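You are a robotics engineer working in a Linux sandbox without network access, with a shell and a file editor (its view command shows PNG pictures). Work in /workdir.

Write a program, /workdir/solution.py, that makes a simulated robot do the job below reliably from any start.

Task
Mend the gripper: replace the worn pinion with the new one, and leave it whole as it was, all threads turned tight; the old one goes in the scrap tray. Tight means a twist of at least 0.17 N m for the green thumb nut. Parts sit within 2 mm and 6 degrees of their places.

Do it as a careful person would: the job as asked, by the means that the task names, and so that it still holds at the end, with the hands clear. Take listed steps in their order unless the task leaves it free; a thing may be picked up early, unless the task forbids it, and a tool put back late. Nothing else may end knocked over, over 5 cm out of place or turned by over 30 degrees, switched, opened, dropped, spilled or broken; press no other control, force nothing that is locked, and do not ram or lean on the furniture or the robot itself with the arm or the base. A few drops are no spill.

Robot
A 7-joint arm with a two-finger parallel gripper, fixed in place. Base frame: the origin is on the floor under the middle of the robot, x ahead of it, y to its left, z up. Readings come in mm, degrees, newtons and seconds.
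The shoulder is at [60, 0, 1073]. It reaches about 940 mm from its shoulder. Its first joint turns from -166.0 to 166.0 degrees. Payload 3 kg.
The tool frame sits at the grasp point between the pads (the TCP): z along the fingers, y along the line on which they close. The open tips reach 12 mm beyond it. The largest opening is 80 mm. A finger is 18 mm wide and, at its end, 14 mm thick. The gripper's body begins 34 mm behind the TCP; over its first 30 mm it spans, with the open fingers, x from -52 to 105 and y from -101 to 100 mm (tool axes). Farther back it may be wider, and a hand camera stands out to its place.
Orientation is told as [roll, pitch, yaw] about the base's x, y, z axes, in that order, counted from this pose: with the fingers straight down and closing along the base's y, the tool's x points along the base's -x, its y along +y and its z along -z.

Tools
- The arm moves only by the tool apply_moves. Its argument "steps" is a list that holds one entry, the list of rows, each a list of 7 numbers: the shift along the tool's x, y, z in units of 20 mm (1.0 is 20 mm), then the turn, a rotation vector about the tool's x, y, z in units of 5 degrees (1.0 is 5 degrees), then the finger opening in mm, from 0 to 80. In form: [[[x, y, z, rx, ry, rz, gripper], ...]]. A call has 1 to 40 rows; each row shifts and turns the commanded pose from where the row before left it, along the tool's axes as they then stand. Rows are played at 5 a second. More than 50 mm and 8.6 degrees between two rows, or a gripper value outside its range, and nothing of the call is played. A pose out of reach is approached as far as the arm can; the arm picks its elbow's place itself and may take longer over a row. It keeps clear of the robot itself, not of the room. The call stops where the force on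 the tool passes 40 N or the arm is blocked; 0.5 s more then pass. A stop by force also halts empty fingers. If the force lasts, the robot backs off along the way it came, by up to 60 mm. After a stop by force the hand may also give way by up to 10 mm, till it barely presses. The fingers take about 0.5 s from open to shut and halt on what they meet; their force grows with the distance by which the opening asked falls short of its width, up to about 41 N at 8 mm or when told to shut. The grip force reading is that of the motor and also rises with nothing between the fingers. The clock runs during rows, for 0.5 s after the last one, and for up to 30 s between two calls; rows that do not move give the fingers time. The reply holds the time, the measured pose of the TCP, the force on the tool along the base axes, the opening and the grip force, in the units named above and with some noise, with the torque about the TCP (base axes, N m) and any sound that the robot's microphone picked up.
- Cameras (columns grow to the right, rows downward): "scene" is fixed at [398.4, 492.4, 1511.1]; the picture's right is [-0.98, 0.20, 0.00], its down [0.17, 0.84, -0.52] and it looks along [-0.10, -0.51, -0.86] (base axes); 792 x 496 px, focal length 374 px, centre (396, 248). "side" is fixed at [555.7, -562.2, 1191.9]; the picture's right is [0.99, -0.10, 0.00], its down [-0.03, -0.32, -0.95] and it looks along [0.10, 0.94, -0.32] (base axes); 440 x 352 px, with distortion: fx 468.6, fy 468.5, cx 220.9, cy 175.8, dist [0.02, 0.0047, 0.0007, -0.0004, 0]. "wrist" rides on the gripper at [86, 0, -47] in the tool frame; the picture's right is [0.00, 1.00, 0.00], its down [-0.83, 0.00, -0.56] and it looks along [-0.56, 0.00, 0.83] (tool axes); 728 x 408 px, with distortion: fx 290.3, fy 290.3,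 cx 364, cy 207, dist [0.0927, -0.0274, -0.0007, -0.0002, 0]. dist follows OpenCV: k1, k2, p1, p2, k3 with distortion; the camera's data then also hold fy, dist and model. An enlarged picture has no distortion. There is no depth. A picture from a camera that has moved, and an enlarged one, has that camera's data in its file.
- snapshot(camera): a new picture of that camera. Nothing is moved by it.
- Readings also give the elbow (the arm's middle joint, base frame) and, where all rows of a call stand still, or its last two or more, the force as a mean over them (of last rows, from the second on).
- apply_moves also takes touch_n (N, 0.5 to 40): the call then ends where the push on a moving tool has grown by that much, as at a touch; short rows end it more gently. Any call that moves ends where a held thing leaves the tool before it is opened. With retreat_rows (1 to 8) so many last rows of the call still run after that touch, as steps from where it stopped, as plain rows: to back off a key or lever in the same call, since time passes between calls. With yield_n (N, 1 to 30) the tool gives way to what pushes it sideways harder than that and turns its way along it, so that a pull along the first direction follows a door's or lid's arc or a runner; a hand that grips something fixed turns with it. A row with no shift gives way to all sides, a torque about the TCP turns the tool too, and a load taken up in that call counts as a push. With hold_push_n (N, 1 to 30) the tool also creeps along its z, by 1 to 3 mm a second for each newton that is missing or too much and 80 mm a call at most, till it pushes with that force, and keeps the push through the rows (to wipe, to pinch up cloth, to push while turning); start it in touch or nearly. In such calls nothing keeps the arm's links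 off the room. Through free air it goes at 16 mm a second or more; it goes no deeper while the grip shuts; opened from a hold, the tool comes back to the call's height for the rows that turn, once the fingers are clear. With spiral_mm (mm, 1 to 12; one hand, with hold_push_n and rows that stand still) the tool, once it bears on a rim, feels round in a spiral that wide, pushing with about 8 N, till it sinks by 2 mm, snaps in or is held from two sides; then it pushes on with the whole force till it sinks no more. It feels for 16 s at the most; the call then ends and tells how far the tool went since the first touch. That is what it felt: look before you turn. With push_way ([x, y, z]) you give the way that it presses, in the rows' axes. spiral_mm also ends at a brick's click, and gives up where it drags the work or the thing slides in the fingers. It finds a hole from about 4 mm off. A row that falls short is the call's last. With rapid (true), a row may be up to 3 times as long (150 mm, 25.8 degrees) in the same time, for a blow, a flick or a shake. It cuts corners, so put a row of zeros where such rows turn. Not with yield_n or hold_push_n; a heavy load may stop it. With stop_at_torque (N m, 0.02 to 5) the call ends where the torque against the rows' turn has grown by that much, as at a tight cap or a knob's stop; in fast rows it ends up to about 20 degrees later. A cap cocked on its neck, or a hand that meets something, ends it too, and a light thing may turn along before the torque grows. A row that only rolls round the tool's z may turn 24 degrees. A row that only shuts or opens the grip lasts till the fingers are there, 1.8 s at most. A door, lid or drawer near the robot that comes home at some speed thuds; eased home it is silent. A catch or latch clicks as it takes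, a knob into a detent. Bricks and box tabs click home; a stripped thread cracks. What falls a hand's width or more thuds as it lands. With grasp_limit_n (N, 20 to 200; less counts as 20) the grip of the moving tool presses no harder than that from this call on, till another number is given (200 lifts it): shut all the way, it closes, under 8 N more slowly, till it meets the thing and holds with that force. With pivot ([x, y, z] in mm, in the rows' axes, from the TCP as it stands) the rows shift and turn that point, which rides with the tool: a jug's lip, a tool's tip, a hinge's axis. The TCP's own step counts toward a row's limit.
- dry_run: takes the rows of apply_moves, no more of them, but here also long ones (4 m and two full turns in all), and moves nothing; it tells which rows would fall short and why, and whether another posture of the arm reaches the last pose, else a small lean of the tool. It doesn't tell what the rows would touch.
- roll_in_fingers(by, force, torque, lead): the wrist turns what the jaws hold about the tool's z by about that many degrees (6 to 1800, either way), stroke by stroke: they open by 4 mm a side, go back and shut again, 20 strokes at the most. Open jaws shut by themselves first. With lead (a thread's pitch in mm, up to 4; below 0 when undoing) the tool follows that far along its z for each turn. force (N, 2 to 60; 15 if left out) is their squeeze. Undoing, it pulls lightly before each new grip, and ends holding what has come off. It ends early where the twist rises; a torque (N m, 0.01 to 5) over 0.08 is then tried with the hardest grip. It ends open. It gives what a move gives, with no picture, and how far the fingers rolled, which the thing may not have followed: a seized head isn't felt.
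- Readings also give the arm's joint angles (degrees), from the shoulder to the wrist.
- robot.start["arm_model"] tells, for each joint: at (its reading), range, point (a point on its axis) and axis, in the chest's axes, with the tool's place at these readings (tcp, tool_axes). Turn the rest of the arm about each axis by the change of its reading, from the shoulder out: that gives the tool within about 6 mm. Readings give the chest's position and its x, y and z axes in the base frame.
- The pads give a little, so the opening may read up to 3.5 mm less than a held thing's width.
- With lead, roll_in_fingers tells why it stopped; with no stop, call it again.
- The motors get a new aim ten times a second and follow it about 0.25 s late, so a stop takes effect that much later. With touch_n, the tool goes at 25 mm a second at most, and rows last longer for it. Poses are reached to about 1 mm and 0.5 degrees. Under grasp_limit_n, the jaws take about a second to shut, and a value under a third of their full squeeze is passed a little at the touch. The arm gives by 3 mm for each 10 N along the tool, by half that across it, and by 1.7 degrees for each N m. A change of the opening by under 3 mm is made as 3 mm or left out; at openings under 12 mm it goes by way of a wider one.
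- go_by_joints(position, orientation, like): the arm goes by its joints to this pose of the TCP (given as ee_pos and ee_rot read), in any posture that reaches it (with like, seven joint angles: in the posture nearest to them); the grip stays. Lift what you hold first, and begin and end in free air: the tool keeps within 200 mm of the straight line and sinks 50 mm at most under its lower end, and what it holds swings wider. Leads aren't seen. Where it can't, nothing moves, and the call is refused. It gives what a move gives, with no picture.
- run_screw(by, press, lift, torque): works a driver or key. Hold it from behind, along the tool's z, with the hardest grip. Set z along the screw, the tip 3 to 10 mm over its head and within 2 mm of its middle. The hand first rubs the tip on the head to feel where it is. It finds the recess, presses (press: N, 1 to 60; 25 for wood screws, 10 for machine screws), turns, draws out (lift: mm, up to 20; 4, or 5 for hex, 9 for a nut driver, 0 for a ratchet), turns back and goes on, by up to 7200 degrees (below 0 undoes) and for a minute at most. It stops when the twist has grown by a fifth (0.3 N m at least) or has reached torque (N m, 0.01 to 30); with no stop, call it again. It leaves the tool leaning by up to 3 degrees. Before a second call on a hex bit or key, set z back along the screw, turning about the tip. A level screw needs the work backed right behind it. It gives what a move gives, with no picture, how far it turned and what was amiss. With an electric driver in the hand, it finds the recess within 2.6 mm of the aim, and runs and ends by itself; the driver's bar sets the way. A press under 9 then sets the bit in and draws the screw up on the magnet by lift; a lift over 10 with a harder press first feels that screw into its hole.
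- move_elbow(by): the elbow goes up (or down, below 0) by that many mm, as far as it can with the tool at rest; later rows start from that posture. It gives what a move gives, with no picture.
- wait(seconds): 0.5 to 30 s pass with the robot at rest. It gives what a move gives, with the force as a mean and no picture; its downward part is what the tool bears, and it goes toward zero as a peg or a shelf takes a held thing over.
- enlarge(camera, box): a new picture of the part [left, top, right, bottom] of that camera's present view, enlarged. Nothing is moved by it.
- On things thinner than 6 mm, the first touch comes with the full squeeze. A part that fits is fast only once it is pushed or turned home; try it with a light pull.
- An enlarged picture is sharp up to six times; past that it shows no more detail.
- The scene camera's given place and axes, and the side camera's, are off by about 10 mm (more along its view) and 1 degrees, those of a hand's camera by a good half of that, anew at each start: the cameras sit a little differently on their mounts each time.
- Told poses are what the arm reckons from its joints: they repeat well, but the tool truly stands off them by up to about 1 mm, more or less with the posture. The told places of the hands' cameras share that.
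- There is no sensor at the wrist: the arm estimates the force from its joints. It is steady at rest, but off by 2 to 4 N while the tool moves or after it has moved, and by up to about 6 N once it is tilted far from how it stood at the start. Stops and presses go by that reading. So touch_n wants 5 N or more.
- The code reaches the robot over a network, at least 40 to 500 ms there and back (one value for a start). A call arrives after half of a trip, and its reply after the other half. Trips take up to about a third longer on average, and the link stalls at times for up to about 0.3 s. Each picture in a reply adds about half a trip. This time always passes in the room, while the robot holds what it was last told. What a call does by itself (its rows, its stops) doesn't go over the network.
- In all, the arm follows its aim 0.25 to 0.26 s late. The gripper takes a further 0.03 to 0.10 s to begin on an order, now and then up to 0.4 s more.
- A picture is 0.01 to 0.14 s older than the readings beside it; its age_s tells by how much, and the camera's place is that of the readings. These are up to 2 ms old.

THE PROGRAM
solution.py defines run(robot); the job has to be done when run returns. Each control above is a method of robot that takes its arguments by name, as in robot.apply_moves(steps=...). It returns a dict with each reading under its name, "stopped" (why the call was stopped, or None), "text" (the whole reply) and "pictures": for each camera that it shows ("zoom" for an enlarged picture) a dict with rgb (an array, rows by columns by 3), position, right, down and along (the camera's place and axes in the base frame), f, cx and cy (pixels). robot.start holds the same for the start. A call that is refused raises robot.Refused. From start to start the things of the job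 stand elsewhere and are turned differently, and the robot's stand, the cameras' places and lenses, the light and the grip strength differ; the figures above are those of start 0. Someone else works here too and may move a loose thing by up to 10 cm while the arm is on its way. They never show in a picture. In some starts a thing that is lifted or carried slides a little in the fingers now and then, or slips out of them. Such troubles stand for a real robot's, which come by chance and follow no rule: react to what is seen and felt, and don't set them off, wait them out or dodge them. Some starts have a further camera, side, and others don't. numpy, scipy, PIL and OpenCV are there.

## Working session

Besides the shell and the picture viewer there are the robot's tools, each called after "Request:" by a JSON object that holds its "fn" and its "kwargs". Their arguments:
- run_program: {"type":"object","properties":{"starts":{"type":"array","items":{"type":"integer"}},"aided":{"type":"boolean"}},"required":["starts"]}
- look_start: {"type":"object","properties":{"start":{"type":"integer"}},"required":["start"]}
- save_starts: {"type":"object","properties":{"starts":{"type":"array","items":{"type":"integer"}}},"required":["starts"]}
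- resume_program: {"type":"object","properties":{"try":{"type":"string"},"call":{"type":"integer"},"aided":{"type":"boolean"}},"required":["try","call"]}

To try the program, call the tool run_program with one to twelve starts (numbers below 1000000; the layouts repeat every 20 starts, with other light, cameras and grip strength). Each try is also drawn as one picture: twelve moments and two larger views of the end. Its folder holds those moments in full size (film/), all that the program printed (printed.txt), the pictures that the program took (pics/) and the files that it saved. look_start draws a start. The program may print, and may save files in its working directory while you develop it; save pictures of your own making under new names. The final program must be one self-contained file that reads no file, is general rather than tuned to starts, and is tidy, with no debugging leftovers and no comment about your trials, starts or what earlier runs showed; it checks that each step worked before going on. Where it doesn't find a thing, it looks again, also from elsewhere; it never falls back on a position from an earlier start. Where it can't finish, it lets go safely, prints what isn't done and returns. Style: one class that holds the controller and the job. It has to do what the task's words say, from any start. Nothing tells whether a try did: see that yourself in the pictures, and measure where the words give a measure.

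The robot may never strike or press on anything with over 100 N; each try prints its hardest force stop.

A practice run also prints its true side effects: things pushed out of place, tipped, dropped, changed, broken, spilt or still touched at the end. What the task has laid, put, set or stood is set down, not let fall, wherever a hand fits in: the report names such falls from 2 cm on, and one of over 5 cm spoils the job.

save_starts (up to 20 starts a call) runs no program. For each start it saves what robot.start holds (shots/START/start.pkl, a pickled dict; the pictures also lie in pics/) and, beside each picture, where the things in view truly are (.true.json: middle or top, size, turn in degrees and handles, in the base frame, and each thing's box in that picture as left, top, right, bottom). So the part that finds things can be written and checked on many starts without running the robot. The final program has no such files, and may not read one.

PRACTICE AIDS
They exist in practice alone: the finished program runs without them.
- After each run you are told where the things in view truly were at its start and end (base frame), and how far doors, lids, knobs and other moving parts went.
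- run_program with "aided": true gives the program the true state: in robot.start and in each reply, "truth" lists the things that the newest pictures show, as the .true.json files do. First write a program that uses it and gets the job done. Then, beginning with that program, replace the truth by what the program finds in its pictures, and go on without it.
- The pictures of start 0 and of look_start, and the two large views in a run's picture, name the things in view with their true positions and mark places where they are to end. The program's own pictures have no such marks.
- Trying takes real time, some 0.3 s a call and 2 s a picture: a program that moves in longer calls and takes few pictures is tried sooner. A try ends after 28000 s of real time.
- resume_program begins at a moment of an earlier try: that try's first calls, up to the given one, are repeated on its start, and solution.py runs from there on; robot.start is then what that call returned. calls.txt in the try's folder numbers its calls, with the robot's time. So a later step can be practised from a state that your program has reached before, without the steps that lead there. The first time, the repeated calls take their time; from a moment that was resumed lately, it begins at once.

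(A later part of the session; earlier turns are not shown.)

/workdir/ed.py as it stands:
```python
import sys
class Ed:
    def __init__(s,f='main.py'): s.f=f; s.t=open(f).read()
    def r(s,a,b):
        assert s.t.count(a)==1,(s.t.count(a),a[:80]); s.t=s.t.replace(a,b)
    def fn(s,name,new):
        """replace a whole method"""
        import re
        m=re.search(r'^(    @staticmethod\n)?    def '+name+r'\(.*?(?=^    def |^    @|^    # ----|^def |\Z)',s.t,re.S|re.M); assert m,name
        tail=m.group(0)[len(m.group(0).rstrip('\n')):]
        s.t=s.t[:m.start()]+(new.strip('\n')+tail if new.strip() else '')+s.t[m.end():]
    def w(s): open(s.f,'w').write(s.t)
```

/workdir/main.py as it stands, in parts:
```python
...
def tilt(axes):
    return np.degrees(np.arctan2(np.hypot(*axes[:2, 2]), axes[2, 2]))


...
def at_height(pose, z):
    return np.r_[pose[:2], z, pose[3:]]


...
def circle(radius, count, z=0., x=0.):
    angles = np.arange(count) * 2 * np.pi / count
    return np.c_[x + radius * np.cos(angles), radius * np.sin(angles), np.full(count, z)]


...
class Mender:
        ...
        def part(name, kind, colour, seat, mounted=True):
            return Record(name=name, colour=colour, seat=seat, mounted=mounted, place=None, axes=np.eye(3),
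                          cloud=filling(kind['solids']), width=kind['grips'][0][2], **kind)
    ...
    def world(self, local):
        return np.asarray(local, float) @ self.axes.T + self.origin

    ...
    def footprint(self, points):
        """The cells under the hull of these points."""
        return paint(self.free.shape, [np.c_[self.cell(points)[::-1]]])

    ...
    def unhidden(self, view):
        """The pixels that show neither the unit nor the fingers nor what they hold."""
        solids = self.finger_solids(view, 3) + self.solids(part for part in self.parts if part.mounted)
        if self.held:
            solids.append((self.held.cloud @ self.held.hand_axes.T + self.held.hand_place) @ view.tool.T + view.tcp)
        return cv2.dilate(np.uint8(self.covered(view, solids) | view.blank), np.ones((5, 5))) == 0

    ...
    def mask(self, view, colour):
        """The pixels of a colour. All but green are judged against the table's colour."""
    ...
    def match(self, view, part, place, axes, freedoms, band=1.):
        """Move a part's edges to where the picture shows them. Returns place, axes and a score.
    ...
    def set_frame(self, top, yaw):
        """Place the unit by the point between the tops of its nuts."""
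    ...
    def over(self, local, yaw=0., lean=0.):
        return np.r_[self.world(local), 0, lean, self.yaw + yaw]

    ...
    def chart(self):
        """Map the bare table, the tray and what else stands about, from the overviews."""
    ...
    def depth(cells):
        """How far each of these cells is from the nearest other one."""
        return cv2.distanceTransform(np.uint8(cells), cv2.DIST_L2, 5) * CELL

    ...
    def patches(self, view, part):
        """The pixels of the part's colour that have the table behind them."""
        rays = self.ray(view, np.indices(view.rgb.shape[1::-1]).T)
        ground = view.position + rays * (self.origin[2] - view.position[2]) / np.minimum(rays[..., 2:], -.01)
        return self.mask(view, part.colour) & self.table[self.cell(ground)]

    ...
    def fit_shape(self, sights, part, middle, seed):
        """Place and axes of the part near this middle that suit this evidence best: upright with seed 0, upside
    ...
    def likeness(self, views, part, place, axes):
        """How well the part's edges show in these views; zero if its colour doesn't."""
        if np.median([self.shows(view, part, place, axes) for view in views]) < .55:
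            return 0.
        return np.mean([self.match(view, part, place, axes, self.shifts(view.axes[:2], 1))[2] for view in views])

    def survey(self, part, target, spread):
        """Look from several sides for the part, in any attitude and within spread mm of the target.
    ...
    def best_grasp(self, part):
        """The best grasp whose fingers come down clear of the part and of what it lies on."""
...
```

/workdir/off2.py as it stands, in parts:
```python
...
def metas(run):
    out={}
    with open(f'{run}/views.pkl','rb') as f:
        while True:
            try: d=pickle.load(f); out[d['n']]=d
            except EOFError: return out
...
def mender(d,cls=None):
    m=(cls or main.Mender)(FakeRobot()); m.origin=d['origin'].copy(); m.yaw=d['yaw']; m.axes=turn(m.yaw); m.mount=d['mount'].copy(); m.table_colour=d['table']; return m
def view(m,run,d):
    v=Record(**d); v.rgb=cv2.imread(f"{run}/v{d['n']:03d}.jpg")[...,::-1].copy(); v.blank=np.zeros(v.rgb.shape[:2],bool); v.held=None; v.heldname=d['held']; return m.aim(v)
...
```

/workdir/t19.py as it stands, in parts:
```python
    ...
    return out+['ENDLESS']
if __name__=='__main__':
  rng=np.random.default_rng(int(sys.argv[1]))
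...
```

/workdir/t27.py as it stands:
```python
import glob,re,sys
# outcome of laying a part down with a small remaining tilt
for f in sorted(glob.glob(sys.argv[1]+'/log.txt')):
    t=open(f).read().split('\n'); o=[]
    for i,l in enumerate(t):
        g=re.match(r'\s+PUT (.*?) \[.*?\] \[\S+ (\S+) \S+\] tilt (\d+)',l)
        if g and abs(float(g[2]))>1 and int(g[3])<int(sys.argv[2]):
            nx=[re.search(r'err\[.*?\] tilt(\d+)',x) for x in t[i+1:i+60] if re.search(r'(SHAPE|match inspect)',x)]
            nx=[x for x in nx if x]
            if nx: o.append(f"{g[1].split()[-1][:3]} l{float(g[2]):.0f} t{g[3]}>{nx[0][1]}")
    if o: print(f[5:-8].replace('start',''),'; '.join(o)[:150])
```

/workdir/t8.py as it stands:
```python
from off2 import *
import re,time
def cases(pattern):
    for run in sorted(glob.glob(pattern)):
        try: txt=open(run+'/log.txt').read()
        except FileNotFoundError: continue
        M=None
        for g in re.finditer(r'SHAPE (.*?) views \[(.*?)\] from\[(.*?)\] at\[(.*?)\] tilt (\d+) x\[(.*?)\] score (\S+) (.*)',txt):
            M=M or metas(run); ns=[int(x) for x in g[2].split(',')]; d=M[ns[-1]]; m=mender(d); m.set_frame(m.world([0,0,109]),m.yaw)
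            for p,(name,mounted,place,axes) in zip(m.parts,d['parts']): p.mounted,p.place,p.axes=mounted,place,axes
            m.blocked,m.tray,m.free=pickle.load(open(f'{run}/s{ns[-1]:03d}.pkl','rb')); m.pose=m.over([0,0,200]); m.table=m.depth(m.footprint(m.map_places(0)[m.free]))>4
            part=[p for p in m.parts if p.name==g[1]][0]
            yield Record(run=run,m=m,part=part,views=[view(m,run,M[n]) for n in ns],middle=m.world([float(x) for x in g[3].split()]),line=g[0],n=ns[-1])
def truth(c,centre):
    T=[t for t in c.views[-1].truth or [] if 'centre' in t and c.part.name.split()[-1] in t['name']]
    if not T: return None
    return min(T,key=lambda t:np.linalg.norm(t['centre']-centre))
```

```bash
cd /workdir; python3 t27.py 'runs/039*' 60; grep -c RIGHTED runs/039*/log.txt; for s in 3022 3030; do grep -B4 -m1 'out of reach' runs/039_start$s/log.txt | cut -c1-250; done; grep -E 'TROUBLE|SHAPE' runs/039_start3022/log.txt | cut -c1-140| head -4;  grep -B3 TROUBLE runs/039_start3022/log.txt | cut -c1-100
```

```text
039_3011 bri l-32 t3>0; bri l64 t1>0; bri l-32 t0>0
039_3013 bri l-32 t0>0
039_3017 bri l52 t13>0; bri l52 t14>0; bri l-32 t0>0
runs/039_start3008/log.txt:0
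runs/039_start3011/log.txt:3
runs/039_start3013/log.txt:0
runs/039_start3017/log.txt:3
runs/039_start3022/log.txt:0
runs/039_start3030/log.txt:0
   match check_hold v154 at[-147.53 187.61 59.12] d[0.26 0.27 0.90] yaw 71.5 score 0.71 col 0.93 err[0.8 -0.6 -0.4] tilt64 yawerr 0.5
#155 306s feel<put_down [-148.0 188.0 38.6] [-0.5 64.0 161.1] F[-1.5 0.1 1.7] Mz-0.05 w20.7 g35 J[-4 26 3 167 -164 77 3] 
#156 308s feel<put_down [-148.0 188.0 30.7] [-0.4 64.1 161.2] F[-0.9 -0.3 1.4] Mz-0.18 w20.7 g35 J[-4 28 3 166 -164 78 3] stopped in row 8: TOUCH
#157 310s grip<release [-148.0 188.0 30.7] [-0.4 64.1 161.2] F[-0.4 -0.6 -0.2] Mz-0.19 w30.6 g0 J[-4 28 3 166 -164 78 3] 
#158 310s put_down<put_down [-152.4 189.1 32.4] [-0.4 64.1 161.2] F[-2.0 -1.3 1.7] Mz-0.04 w30.6 g0 J[-4 28 4 167 -163 78 3] out of reach, approached as far as the arm can: row 2 (row 2: the arm would meet the robot's body; short by 5.0 mm and 0.0 de
TIP 0
   PUT bridge [44.0 220.0 29.7] [0.0 64.0 226.8] tilt 64
#121 247s travel<put_down [-0.0 -0.0 179.6] [0.1 0.0 134.6] F[-2.1 -3.3 0.3] Mz0.01 w20.5 g43 J[1 41 34 92 -26 55 -91] 
#122 250s travel<put_down [44.9 219.8 180.1] [-0.6 64.1 -134.1] F[-2.4 -2.9 -0.6] Mz0.13 w20.5 g43 J[-0 46 49 107 -164 26 -48] 
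#123 252s travel<put_down [45.1 219.8 134.9] [-0.5 64.0 -134.0] F[-3.4 -2.7 -1.3] Mz0.0 w20.5 g43 J[-20 83 70 109 -164 38 -89] out of reach, approached as far as the arm can: row 2 (row 2: joint 5 at its end (1 is at the shoulder); short by 35.0 mm a
TROUBLE remove near nut it slipped out of the fingers
   SHAPE near nut views [79, 81, 83, 86, 89] from[-101.4 -76.0 9.5] at[-94.7 -76.4 7.1] tilt 2 x[0.05 1.00 -0.03] score 0.45 true green thum
   SHAPE near nut views [79, 81, 83, 86, 89] from[-101.4 -76.0 9.5] at[-94.5 -76.3 5.8] tilt 2 x[0.53 -0.85 0.03] score 0.48 true green thum
   PUT near nut [-100.5 -84.1 14.2] [0.0 0.0 14.2] tilt 0
#63 126s travel<put_down [-48.0 0.0 134.0] [0.2 0.1 156.0] F[1.1 0.0 -0.6] Mz-0.01 w23.1 g35 J[-78 2
#64 130s travel<put_down [-100.5 -84.0 134.5] [0.1 -0.1 15.2] F[0.7 -0.1 -1.3] Mz0.0 w0.0 g28 J[-62 
TROUBLE remove near nut it slipped out of the fingers
```

```bash
cd /workdir; n=$(grep -n "TIP 0" runs/039_start3013/log.txt | cut -d: -f1); tail -n +$n runs/039_start3013/log.txt | grep -E 'TIP|GRASP|PUT|SHAPE|TROUBLE|grip<take' | sed -E 's/views \[[^]]*\] from\[[^]]*\] //; s/true gripper bridge //; s/ cpu.*//; s/#([0-9]+) .*grip<take.* (w[0-9.]+) .*/take #\1 \2/; s/ bridge//; s/ +/ /g' | cut -c1-100 | awk '/SHAPE/{n++; if(n>6) next} !/SHAPE/{n=0} {print}' | head -30; python3 t27.py 'runs/039*3017' 200
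```

```text
TIP 0
 PUT [-132.0 220.0 29.9] [0.0 64.0 92.8] tilt 64
 SHAPE at[-147.0 201.9 20.0] tilt 2 x[0.74 -0.67 -0.01] score 0.19 err[0.3 -1.4 4.8] tilt90
 SHAPE at[-147.5 201.7 19.2] tilt 178 x[0.74 -0.68 0.01] score 0.22 err[-0.2 -1.7 4.0] tilt90
 SHAPE at[-146.1 203.0 15.7] tilt 88 x[0.74 -0.68 -0.00] score 0.57 err[1.2 -0.3 0.5] tilt90
 GRASP [-131.6 218.8 20.6] [0.1 56.0 92.6] grip -5,21 open 35 straight False cost 68
take #139 w20.8
 PUT [-134.3 200.3 42.0] [0.0 -32.0 102.5] tilt 0
 GRASP [-131.6 203.6 39.6] [-0.0 0.0 102.7] grip -5,21 open 35 straight True cost -42
 SHAPE at[-155.7 269.6 20.6] tilt 2 x[0.86 -0.52 -0.01] score 0.34 err[9.2 -6.6 1.4] tilt0
 SHAPE at[-152.1 273.1 19.3] tilt 178 x[0.86 -0.51 0.01] score 0.21 err[12.8 -3.1 0.1] tilt0
 SHAPE at[-153.5 271.6 21.2] tilt 162 x[0.86 -0.51 -0.01] score 0.21 err[11.4 -4.6 2.0] tilt0
 SHAPE at[-153.6 271.2 21.6] tilt 160 x[0.87 -0.49 -0.04] score 0.19 err[11.3 -4.9 2.4] tilt0
 SHAPE at[-153.5 271.9 21.4] tilt 164 x[0.86 -0.51 0.01] score 0.19 err[11.4 -4.2 2.2] tilt0
 SHAPE at[-158.9 266.5 24.1] tilt 18 x[0.86 -0.51 0.01] score 0.16 err[6.0 -9.7 4.9] tilt0
TROUBLE it was not found
039_3017 bri l64 t64>90; bri l52 t13>0; bri l64 t64>90; bri l52 t14>0; bri l64 t64>90; bri l-32 t0>0
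```

```bash
cd /workdir; n=$(grep -n "straight True" runs/039_start3013/log.txt | head -1 | cut -d: -f1); tail -n +$((n-4)) runs/039_start3013/log.txt | grep -v -E '^#[0-9]+ look' | grep -E 'match|GRASP|==|->|SHAPE|stopped' | sed -E 's/true gripper bridge //; s/ cpu.*//; s/ +/ /g' | cut -c1-170 | awk '/SHAPE/{n++; if(n>2) next} !/SHAPE/{n=0} {print}' | head -40; ls runs/039_start3013/ | grep -E '^(s.*jpg|map)'
```

```text
== locate bridge
 match inspect v149 at[-131.64 203.65 39.60] d[0.43 0.03 0.00] yaw -32.4 score 0.61 col 0.92 err[0.8 -0.4 0.6] tilt0 yawerr -0.3
 GRASP bridge [-131.6 203.6 39.6] [-0.0 0.0 102.7] grip -5,21 open 35 straight True cost -42
 match pick v153 at[-130.64 206.98 39.60] d[1.00 3.34 0.00] yaw -32.4 score 0.06 col 0.11 err[34.2 -69.2 0.6] tilt0 yawerr -1.3
== locate bridge
 match inspect v156 at[-132.15 216.91 39.60] d[-0.51 13.26 0.00] yaw -31.3 score 0.13 col 0.01 err[32.7 -59.3 0.6] tilt0 yawerr -0.2
== candidates bridge
 candidates -> ['-134 250 20', '168 -106 20']
== survey bridge
 SHAPE bridge views [165, 168, 170, 172, 175] from[-136.0 239.9 41.9] at[-155.7 269.6 20.6] tilt 2 x[0.86 -0.52 -0.01] score 0.34 err[9.2 -6.6 1.4] tilt0
 SHAPE bridge views [165, 168, 170, 172, 175] from[-136.0 239.9 41.9] at[-152.1 273.1 19.3] tilt 178 x[0.86 -0.51 0.01] score 0.21 err[12.8 -3.1 0.1] tilt0
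 survey -> False
== survey bridge
 SHAPE bridge views [178, 181, 183, 185, 187] from[178.1 -87.8 15.7] at[188.6 -77.1 21.4] tilt 2 x[0.99 -0.11 -0.03] score 0.22 err[353.5 -353.2 2.2] tilt0
 SHAPE bridge views [178, 181, 183, 185, 187] from[178.1 -87.8 15.7] at[193.9 -84.5 20.6] tilt 178 x[0.93 -0.38 -0.02] score 0.19 err[358.8 -360.7 1.4] tilt0
 survey -> False
== survey bridge
 SHAPE bridge views [190, 192, 194, 196, 198] from[112.7 14.4 63.4] at[144.8 -2.4 30.8] tilt 2 x[0.11 -0.99 -0.00] score 0.00 err[309.7 -278.6 11.6] tilt0
 SHAPE bridge views [190, 192, 194, 196, 198] from[112.7 14.4 63.4] at[146.2 25.3 31.9] tilt 178 x[-0.08 -1.00 0.00] score 0.27 err[311.1 -250.9 12.7] tilt0
 survey -> False
== candidates bridge
 candidates -> ['-136 250 20', '166 -104 20', '136 24 20']
== survey bridge
 SHAPE bridge views [207, 210, 212, 214, 217] from[-127.9 254.0 21.5] at[-159.4 272.0 20.6] tilt 2 x[0.86 -0.51 0.00] score 0.26 err[5.5 -4.2 1.4] tilt0
 SHAPE bridge views [207, 210, 212, 214, 217] from[-127.9 254.0 21.5] at[-155.9 275.3 19.2] tilt 179 x[0.86 -0.51 0.01] score 0.21 err[9.0 -0.9 0.0] tilt0
 survey -> False
== survey bridge
 SHAPE bridge views [220, 223, 225, 227, 229] from[166.0 -75.7 44.8] at[173.1 -67.2 56.8] tilt 2 x[0.96 0.28 -0.03] score 0.19 err[338.0 -343.3 37.6] tilt0
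 SHAPE bridge views [220, 223, 225, 227, 229] from[166.0 -75.7 44.8] at[175.0 -64.5 62.5] tilt 178 x[0.96 0.29 -0.01] score 0.21 err[339.9 -340.7 43.3] tilt0
 survey -> False
== survey bridge
 SHAPE bridge views [232, 235, 237, 239, 241] from[131.9 11.9 39.0] at[159.0 21.9 69.6] tilt 2 x[1.00 -0.05 0.03] score 0.22 err[323.9 -254.3 50.4] tilt0
 SHAPE bridge views [232, 235, 237, 239, 241] from[131.9 11.9 39.0] at[160.8 24.1 73.8] tilt 178 x[1.00 -0.04 0.03] score 0.25 err[325.7 -252.1 54.6] tilt0
 survey -> False
== survey bridge
 SHAPE bridge views [244, 246, 248, 250, 252] from[112.7 14.4 66.4] at[147.1 22.1 37.3] tilt 2 x[-0.10 -1.00 -0.00] score 0.30 err[312.0 -254.1 18.1] tilt0
 SHAPE bridge views [244, 246, 248, 250, 252] from[112.7 14.4 66.4] at[146.0 23.6 34.5] tilt 178 x[-0.10 -1.00 -0.03] score 0.28 err[310.9 -252.6 15.3] tilt0
 survey -> False
== free_hand 
map032.png
map162.png
map204.png
s135.jpg
s175.jpg
s187.jpg
s198.jpg
s217.jpg
s229.jpg
s241.jpg
s252.jpg
```

```bash
cd /workdir; python3 -c "
import cv2,numpy as np
r='runs/039_start3013/'
a=cv2.imread(r+'s175.jpg');a=cv2.resize(a,None,fx=1500/a.shape[1],fy=1500/a.shape[1],interpolation=cv2.INTER_AREA)
m=cv2.imread(r+'map162.png'); v=[cv2.resize(cv2.imread(r+f'v{n}.jpg'),(500,280)) for n in (158,160,162)]
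b=np.hstack([m,np.vstack([np.hstack(v[1:]),np.zeros((220,1000,3),np.uint8)])])
cv2.imwrite('o.png',np.vstack([a,b]))"
```

```text
(no output)
```

View /workdir/o.png

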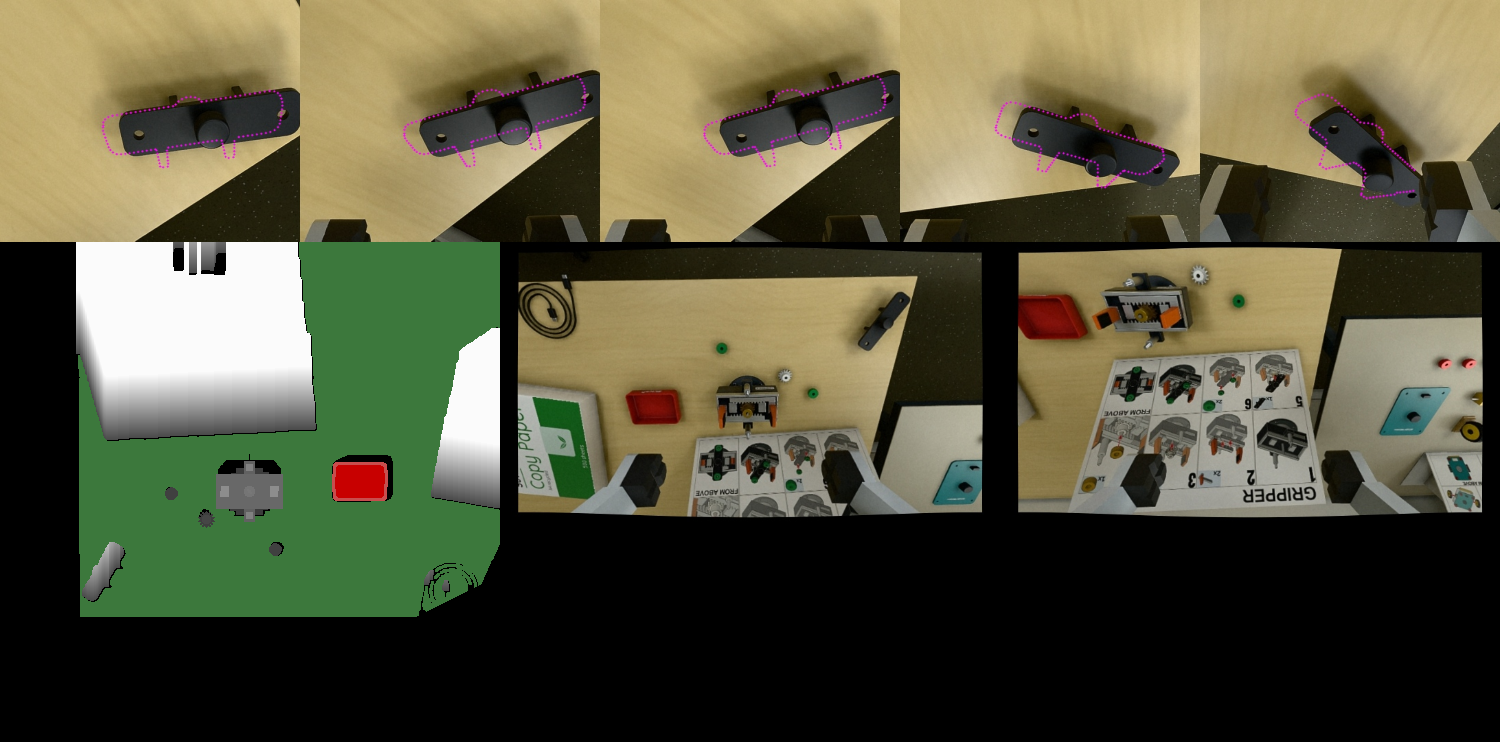

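```bash
cd /workdir; cp main.py old/main_v10.py; python3 - <<'E'
from ed import Ed
e=Ed()
e.r("""        votes = (2. * self.patches(view, part) - 1) * np.where(self.unhidden(view), 1, .5)
""","""        votes = np.select([self.patches(view, part), self.mask(view, part.colour)], [1, -.3], -1)
        votes *= np.where(self.unhidden(view), 1, .5)
""")
e.r("""            if seed and score > sure:
                break
""","""            if seed and score > sure:
                break
            if seed < 2:
                middle = at_height(place - axes[:, 2] * part.height / 2, middle[2])
""")
e.w()
E
cat > t28.py <<'E'
from t8 import *
import importlib.util
def load(p):
    s=importlib.util.spec_from_file_location('o',p); o=importlib.util.module_from_spec(s); s.loader.exec_module(o); return o
old=load('old/main_v10.py')
def run(c,cls):
    m=c.m; m.__class__=cls; it=iter(c.views+[None]*5); m.look_down=lambda *a,**k:next(it); m.inspect=lambda *a:False; got=[]; m.note=lambda p,a,b:got.append((a,b))
    sc=[]; m.likeness=lambda *a:(sc.append(cls.likeness(m,*a)),sc[-1])[1]
    t=time.time(); ok=m.survey(c.part,c.views[0].target,20 if np.linalg.norm((c.views[0].target-c.middle)[:2])<30 else 40)
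    if not ok: return f'not found {max(sc+[0]):.2f} n{len(sc)}'
    place,axes=got[0]; ce=place-axes[:,2]*c.part.height/2; T=truth(c,ce)
    return f"t{tilt(axes):3.0f} e{np.linalg.norm(ce-T['centre']):4.1f} s{max(sc):.2f} n{len(sc)}"
if __name__=='__main__':
  k=int(sys.argv[1]); seen=set(); i=0; cnt={}
  for pat in sys.argv[2:]:
    for c in cases(pat):
      if (c.run,c.n) in seen: continue
      seen.add((c.run,c.n)); T=truth(c,c.middle)
      if T is None or np.linalg.norm(T['centre']-c.middle)>(60 if c.part.name=='bridge' else 20) or np.linalg.norm((c.views[0].target-c.middle)[:2])>60: continue
      key=(c.run,c.part.name,round(T['tilt']/20)); cnt[key]=cnt.get(key,0)+1
      if cnt[key]>1+(c.run=='runs/039_start3013'): continue
      i+=1
      if i%2!=k: continue
      print(c.run[5:].replace('start',''),c.n,c.part.name.split()[-1],'true',T['tilt'],'z',round(T['centre'][2]-720),'|',run(c,old.Mender),'|',run(c,main.Mender),flush=True)
E
export OMP_NUM_THREADS=1; (timeout 570 python3 t28.py 0 'runs/039_start3013' > o0.txt 2>&1 &) ; timeout 570 python3 t28.py 1 'runs/039_start3013' > o1.txt 2>&1; sleep 20; cat o0.txt o1.txt
```

```text
039_3013 175 bridge true 0 z 20 | not found 0.31 n8 | t  4 e 1.2 s0.51 n4
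039_3013 135 bridge true 90 z 16 | t 88 e 1.0 s0.56 n3 | t 88 e 0.9 s0.58 n4
039_3013 217 bridge true 0 z 20 | t  2 e 7.0 s0.37 n8 | t  4 e 1.5 s0.56 n4
```

```bash
cd /workdir; export OMP_NUM_THREADS=1; P="runs/038_* runs/036_* runs/039_start301[17] runs/019_*"; set -f; timeout 3000 python3 t28.py 0 $P > o0.txt 2>&1 & timeout 3000 python3 t28.py 1 $P > o1.txt 2>&1; wait; echo done
```

```text
Still running in the background as job /tmp/bash_jobs.1000/ec80f08f266c (pid 12616).
```

```bash
cd /workdir; cat o0.txt o1.txt | wc -l; cat o0.txt o1.txt | python3 -c "
import sys,re
for l in sys.stdin:
    p=l.strip().split('|')
    if len(p)<3: print(l[:150]); continue
    T=float(p[0].split('true')[1].split()[0]); col='collar' in p[0]
    def ok(s):
        g=re.match(r' t *(\d+) e *(\S+)',s)
        if not g: return False
        t=float(g[1]); d=min(abs(t-T),abs(180-t-T)) if col or abs(T-90)<30 else abs(t-T)
        return d<12 and float(g[2])<2.6
    if not(ok(p[1]) and ok(p[2])): print(ok(p[1]),ok(p[2]),l.strip())
"
```

```text
56
False False 038_3013 429 nut true 153 z 75 | t178 e 0.8 s0.30 n5 | t174 e 1.5 s0.31 n5
False False 039_3017 156 bridge true 0 z 20 | t  0 e 5.8 s0.38 n8 | t178 e 4.2 s0.50 n2
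False False 019_10 455 bridge true 132 z 13 | not found 0.30 n8 | not found 0.28 n8
False True 019_1 147 bridge true 90 z 16 | not found 0.28 n8 | t 94 e 1.2 s0.47 n6
```

```bash
cd /workdir; python3 - <<'E'
from ed import Ed
e=Ed()
e.r("""            if seed < 2:
                middle = at_height(place - axes[:, 2] * part.height / 2, middle[2])
""","")
e.r("""        seeds, least, sure = (8,""","""        middle = at_height(self.fit_shape(sights, part, middle, 0)[0], middle[2])
        seeds, least, sure = (8,""")
e.w()
E
sed -i "s/run(c,old.Mender),'|'/'-','|'/" t28.py; export OMP_NUM_THREADS=1; P="runs/039_start301[137] runs/038_* runs/036_* runs/019_*"; set -f; timeout 3000 python3 t28.py 0 $P > o0.txt 2>&1 & timeout 3000 python3 t28.py 1 $P > o1.txt 2>&1; wait; echo done
```

```text
Still running in the background as job /tmp/bash_jobs.1000/6672db448d27 (pid 12873).
```

```bash
cd /workdir; cat o0.txt o1.txt | wc -l; cat o0.txt o1.txt | python3 -c "
import sys,re
for l in sys.stdin:
    p=l.strip().split('|')
    if len(p)<3: print(l[:150]); continue
    T=float(p[0].split('true')[1].split()[0]); col='collar' in p[0]
    def ok(s):
        g=re.match(r' t *(\d+) e *(\S+)',s)
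        if not g: return False
        t=float(g[1]); d=min(abs(t-T),abs(180-t-T)) if col or abs(T-90)<30 else abs(t-T)
        return d<12 and float(g[2])<2.6
    if not ok(p[2]) or '3013 17' in l or '3013 217' in l or '3017 156' in l: print(ok(p[2]),l.strip())
"
```

```text
59
True 039_3013 217 bridge true 0 z 20 | - | t  2 e 0.8 s0.59 n2
True 039_3017 156 bridge true 0 z 20 | - | t  1 e 1.5 s0.56 n2
False 038_3013 429 nut true 153 z 75 | - | t174 e 1.3 s0.31 n5
True 039_3013 175 bridge true 0 z 20 | - | t  2 e 1.1 s0.69 n2
False 019_10 455 bridge true 132 z 13 | - | not found 0.28 n8
```

```bash
cd /workdir; cp main.py old/main_v11.py; python3 - <<'E'
import glob,re,numpy as np
for f in sorted(glob.glob('runs/0[23]*/log.txt')):
    t=open(f).read().split('\n'); o=[]
    for i,l in enumerate(t):
        g=re.match(r'\s+match (inspect|pick) v\d+ at\[(\S+) (\S+) \S+\].*score (\S+) col (\S+)',l)
        if g and float(g[5])<.4 and not any('slipped' in x or 'PUT' in x for x in t[max(0,i-14):i]):
            a=np.array([float(g[2]),float(g[3])])
            nx=[re.search(r'SHAPE (.*?) views.* at\[(\S+) (\S+) \S+\].*score (0.[4-9]|0.3[5-9])',x) for x in t[i+1:i+60]]; nx=[x for x in nx if x]
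            if nx:
                b=np.array([float(nx[0][2]),float(nx[0][3])])
                if np.linalg.norm(a-b)>12 and (not o or o[-1][0]!=nx[0][1]): o.append((nx[0][1],a.round(),b.round()))
    for n,a,b in o: print(f[5:-8].replace('start',''),n,a,'->',b,'r',round(np.linalg.norm(b)))
E
```

```text
021_52 near nut [ -38. -146.] -> [  37. -159.] r 163
021_58 new pinion [-19. 171.] -> [ 39. 208.] r 212
023_19 near nut [-134.   -9.] -> [-141.  -70.] r 157
023_35 far nut [109. 112.] -> [146. 162.] r 218
023_45 new pinion [-138. -163.] -> [-145. -236.] r 277
023_53 bridge [-125. -179.] -> [-175. -246.] r 302
023_54 collar [ -73. -132.] -> [-135. -173.] r 219
023_64 near nut [-116.  -57.] -> [-158.   16.] r 159
027_69 far nut [110. -78.] -> [ 174. -123.] r 213
027_71 near nut [-121.  -52.] -> [-168.  -93.] r 192
027_72 worn pinion [ 38. 251.] -> [107. 193.] r 221
027_74 new pinion [-127.   38.] -> [-186.   90.] r 207
033_232 new pinion [-49. 121.] -> [-89. 149.] r 174
035_1009 new pinion [ 87. 142.] -> [130.  62.] r 144
035_2014 new pinion [-129.   39.] -> [-195.   17.] r 196
035_2015 far nut [  61. -142.] -> [  74. -215.] r 227
035_2016 far nut [ 101. -115.] -> [ 138. -191.] r 236
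035_2019 collar [-135.   46.] -> [-158.   -5.] r 158
035_2020 new pinion [-134.   38.] -> [-77.  16.] r 79
036_3004 near nut [-115.  -45.] -> [-130.   38.] r 135
036_3011 new pinion [ -11. -129.] -> [-94. -73.] r 119
036_3017 near nut [-84.   6.] -> [-80.  50.] r 94
038_3006 far nut [ 38. 142.] -> [-16. 156.] r 157
039_3017 bridge [-121.  203.] -> [-39. 237.] r 240
```

```bash
cd /workdir; cat > t29.py <<'E'
from off2 import *
run,which=sys.argv[1],sys.argv[2]
M=metas(run); ns=sorted(M); ov=[n for n in ns if 'take_overviews' in M[n]['tag']][:3]; d=M[[n for n in ns if M[n]['table'] is not None][0]]
m=mender(d); m.set_frame(m.world([0,0,109]),m.yaw); m.overviews=[view(m,run,M[n]) for n in ov]; m.chart(); m.pose=m.over([0,0,200])
part={'nut':m.nuts[1],'pinion':m.new,'collar':m.collar}[which]
off={'nut':[m.nuts[1]],'pinion':[*m.nuts,m.bridge,m.collar,m.worn],'collar':[*m.nuts,m.bridge,m.collar]}[which]
for p in off: p.mounted=False; p.place=None
foot=m.depth(~m.footprint(m.world(circle(48,24))))
for x in range(120,-121,-15):
    row=''
    for y in range(120,-1,-15):
        if np.hypot(x,y)<48+part.radius: row+=' .'; continue
        if np.hypot(x,y)>135: row+='  '; continue
        part.place=m.world([x,y,part.height]); part.axes=np.eye(3)
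        try: g=m.best_grasp(part); row+=' S' if g.straight else ' o'
        except RuntimeError: row+=' X'
    print(f'{x:5d}',row,flush=True)
E
export OMP_NUM_THREADS=1; timeout 570 python3 t29.py runs/038_start3021 nut > o0.txt 2>&1 & timeout 570 python3 t29.py runs/038_start3021 pinion > o1.txt 2>&1; wait; paste o0.txt o1.txt
```

```text
  120          S S S o o	  120          S S S S S
  105        o o o o o o	  105        o o S o o o
   90      o o o o o o o	   90      S o o o o o o
   75    o o o o o o o X	   75    S S o o o o o o
   60  o o o o o o o X X	   60  S S S o o o o . .
   45  o o o o o X . . .	   45  S o o o o . . . .
   30  o o o o X . . . .	   30  S o o o X . . . .
   15  o o o X X . . . .	   15  S o o o . . . . .
    0  o o o X X . . . .	    0  S o o o . . . . .
  -15  o o o X X . . . .	  -15  S o o X . . . . .
  -30  o o o o X . . . .	  -30  S o o o X . . . .
  -45  o o o o X X . . .	  -45  S o o o X . . . .
  -60  o o o o X X X X X	  -60  o o o o X X X . .
  -75    o o X X X X X X	  -75    o o X X X X X X
  -90      o X o X X X X	  -90      o X X X X X X
 -105        X o X X X o	 -105        o o X X X o
 -120          o X X X o	 -120          o o o X o
```

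```bash
cd /workdir; diff old/main_v8.py main.py; awk 'length>120' main.py; python3 -m pyflakes main.py; grep -n -i -E 'truth|open\(|pickle|start [0-9]' main.py; cp main.py solution.py
```

```text
30a31
> JAW_GRIP, JAW_BULGE = 110, 2.4  # height at which a jaw is pinched, and how far outward of its top the fingers meet
771c772,773
<         votes = (2. * self.patches(view, part) - 1) * np.where(self.unhidden(view), 1, .5)
---
>         votes = np.select([self.patches(view, part), self.mask(view, part.colour)], [1, -.3], -1)
>         votes *= np.where(self.unhidden(view), 1, .5)
787,788c789,790
<         """Place and axes of the part near this middle that suit this evidence best: upright with seed 0, else in
<         any attitude.
---
>         """Place and axes of the part near this middle that suit this evidence best: upright with seed 0, upside
>         down with seed 1, else in any attitude.
805c807
<         reach, tilts = 4 + part.radius / 2, (-10, 190) if seed else (1, 2)
---
>         reach, tilts = 4 + part.radius / 2, ((1, 2), (178, 179), (-10, 190))[min(seed, 2)]
842c844,845
<         seeds, least, sure = (7, .35, .45) if part is self.bridge else (4, .2, .35)
---
>         middle = at_height(self.fit_shape(sights, part, middle, 0)[0], middle[2])
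>         seeds, least, sure = (8, .35, .45) if part is self.bridge else (5, .2, .35)
846,847c849,852
<             fits.append((self.likeness(views, part, place, axes) * (seed > 0 or tilt(axes) < 5), place, axes))
<             if fits[-1][0] > sure:
---
>             as_fitted = seed > 1 or abs(tilt(axes) - 180 * seed) < 5
>             fits.append((self.likeness(views, part, place, axes) * as_fitted, place, axes))
>             score, place, axes = max(fits, key=lambda fit: fit[0])
>             if seed and score > sure:
849d853
<         score, place, axes = max(fits, key=lambda fit: fit[0])
991a996,997
>                 if score < .15:
>                     self.missed.append(grasp.pose)
1029c1035,1037
<         """Lower the held part till it bears, at most so much too early, and let go. Returns whether it did."""
---
>         """Lower the held part till it bears, at most so much too early, let go and draw the fingers back along
>         their length. Returns whether it did.
>         """
1044a1053
>         self.move(self.pose - np.r_[40 * tool_axes(self.pose)[:, 2], 0, 0, 0], step=5, touch_n=9)
1210,1211c1219,1220
<         aims = self.jaws.copy()
<         for attempt in range(5):
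---
>         aims, pinched = self.jaws + JAW_BULGE * np.sign(self.jaws), set()
>         for _ in range(6):
1216,1217c1225,1227
<             aims[side] -= errors[side] * (attempt > 1)
<             self.reach_in(self.over([0, aims[side], JAW_TOP + 6]), 26 + 2 * abs(errors[side]))
---
>             aims[side] -= np.clip(errors[side], -2, 2) * (side in pinched)
>             pinched.add(side)
>             self.reach_in(self.over([0, aims[side], JAW_GRIP]), 26 + 2 * abs(errors[side]))
1286c1296,1297
<                 self.travel(at_height(self.pose, self.origin[2] + 300) * [1, 1, 1, 0, 0, 1], 80)
---
>                 for pose in self.within_reach(at_height(self.pose, self.origin[2] + 300) * [1, 1, 1, 0, 0, 1]):
>                     self.travel(pose, 80)
python3.13: No module named pyflakes
```

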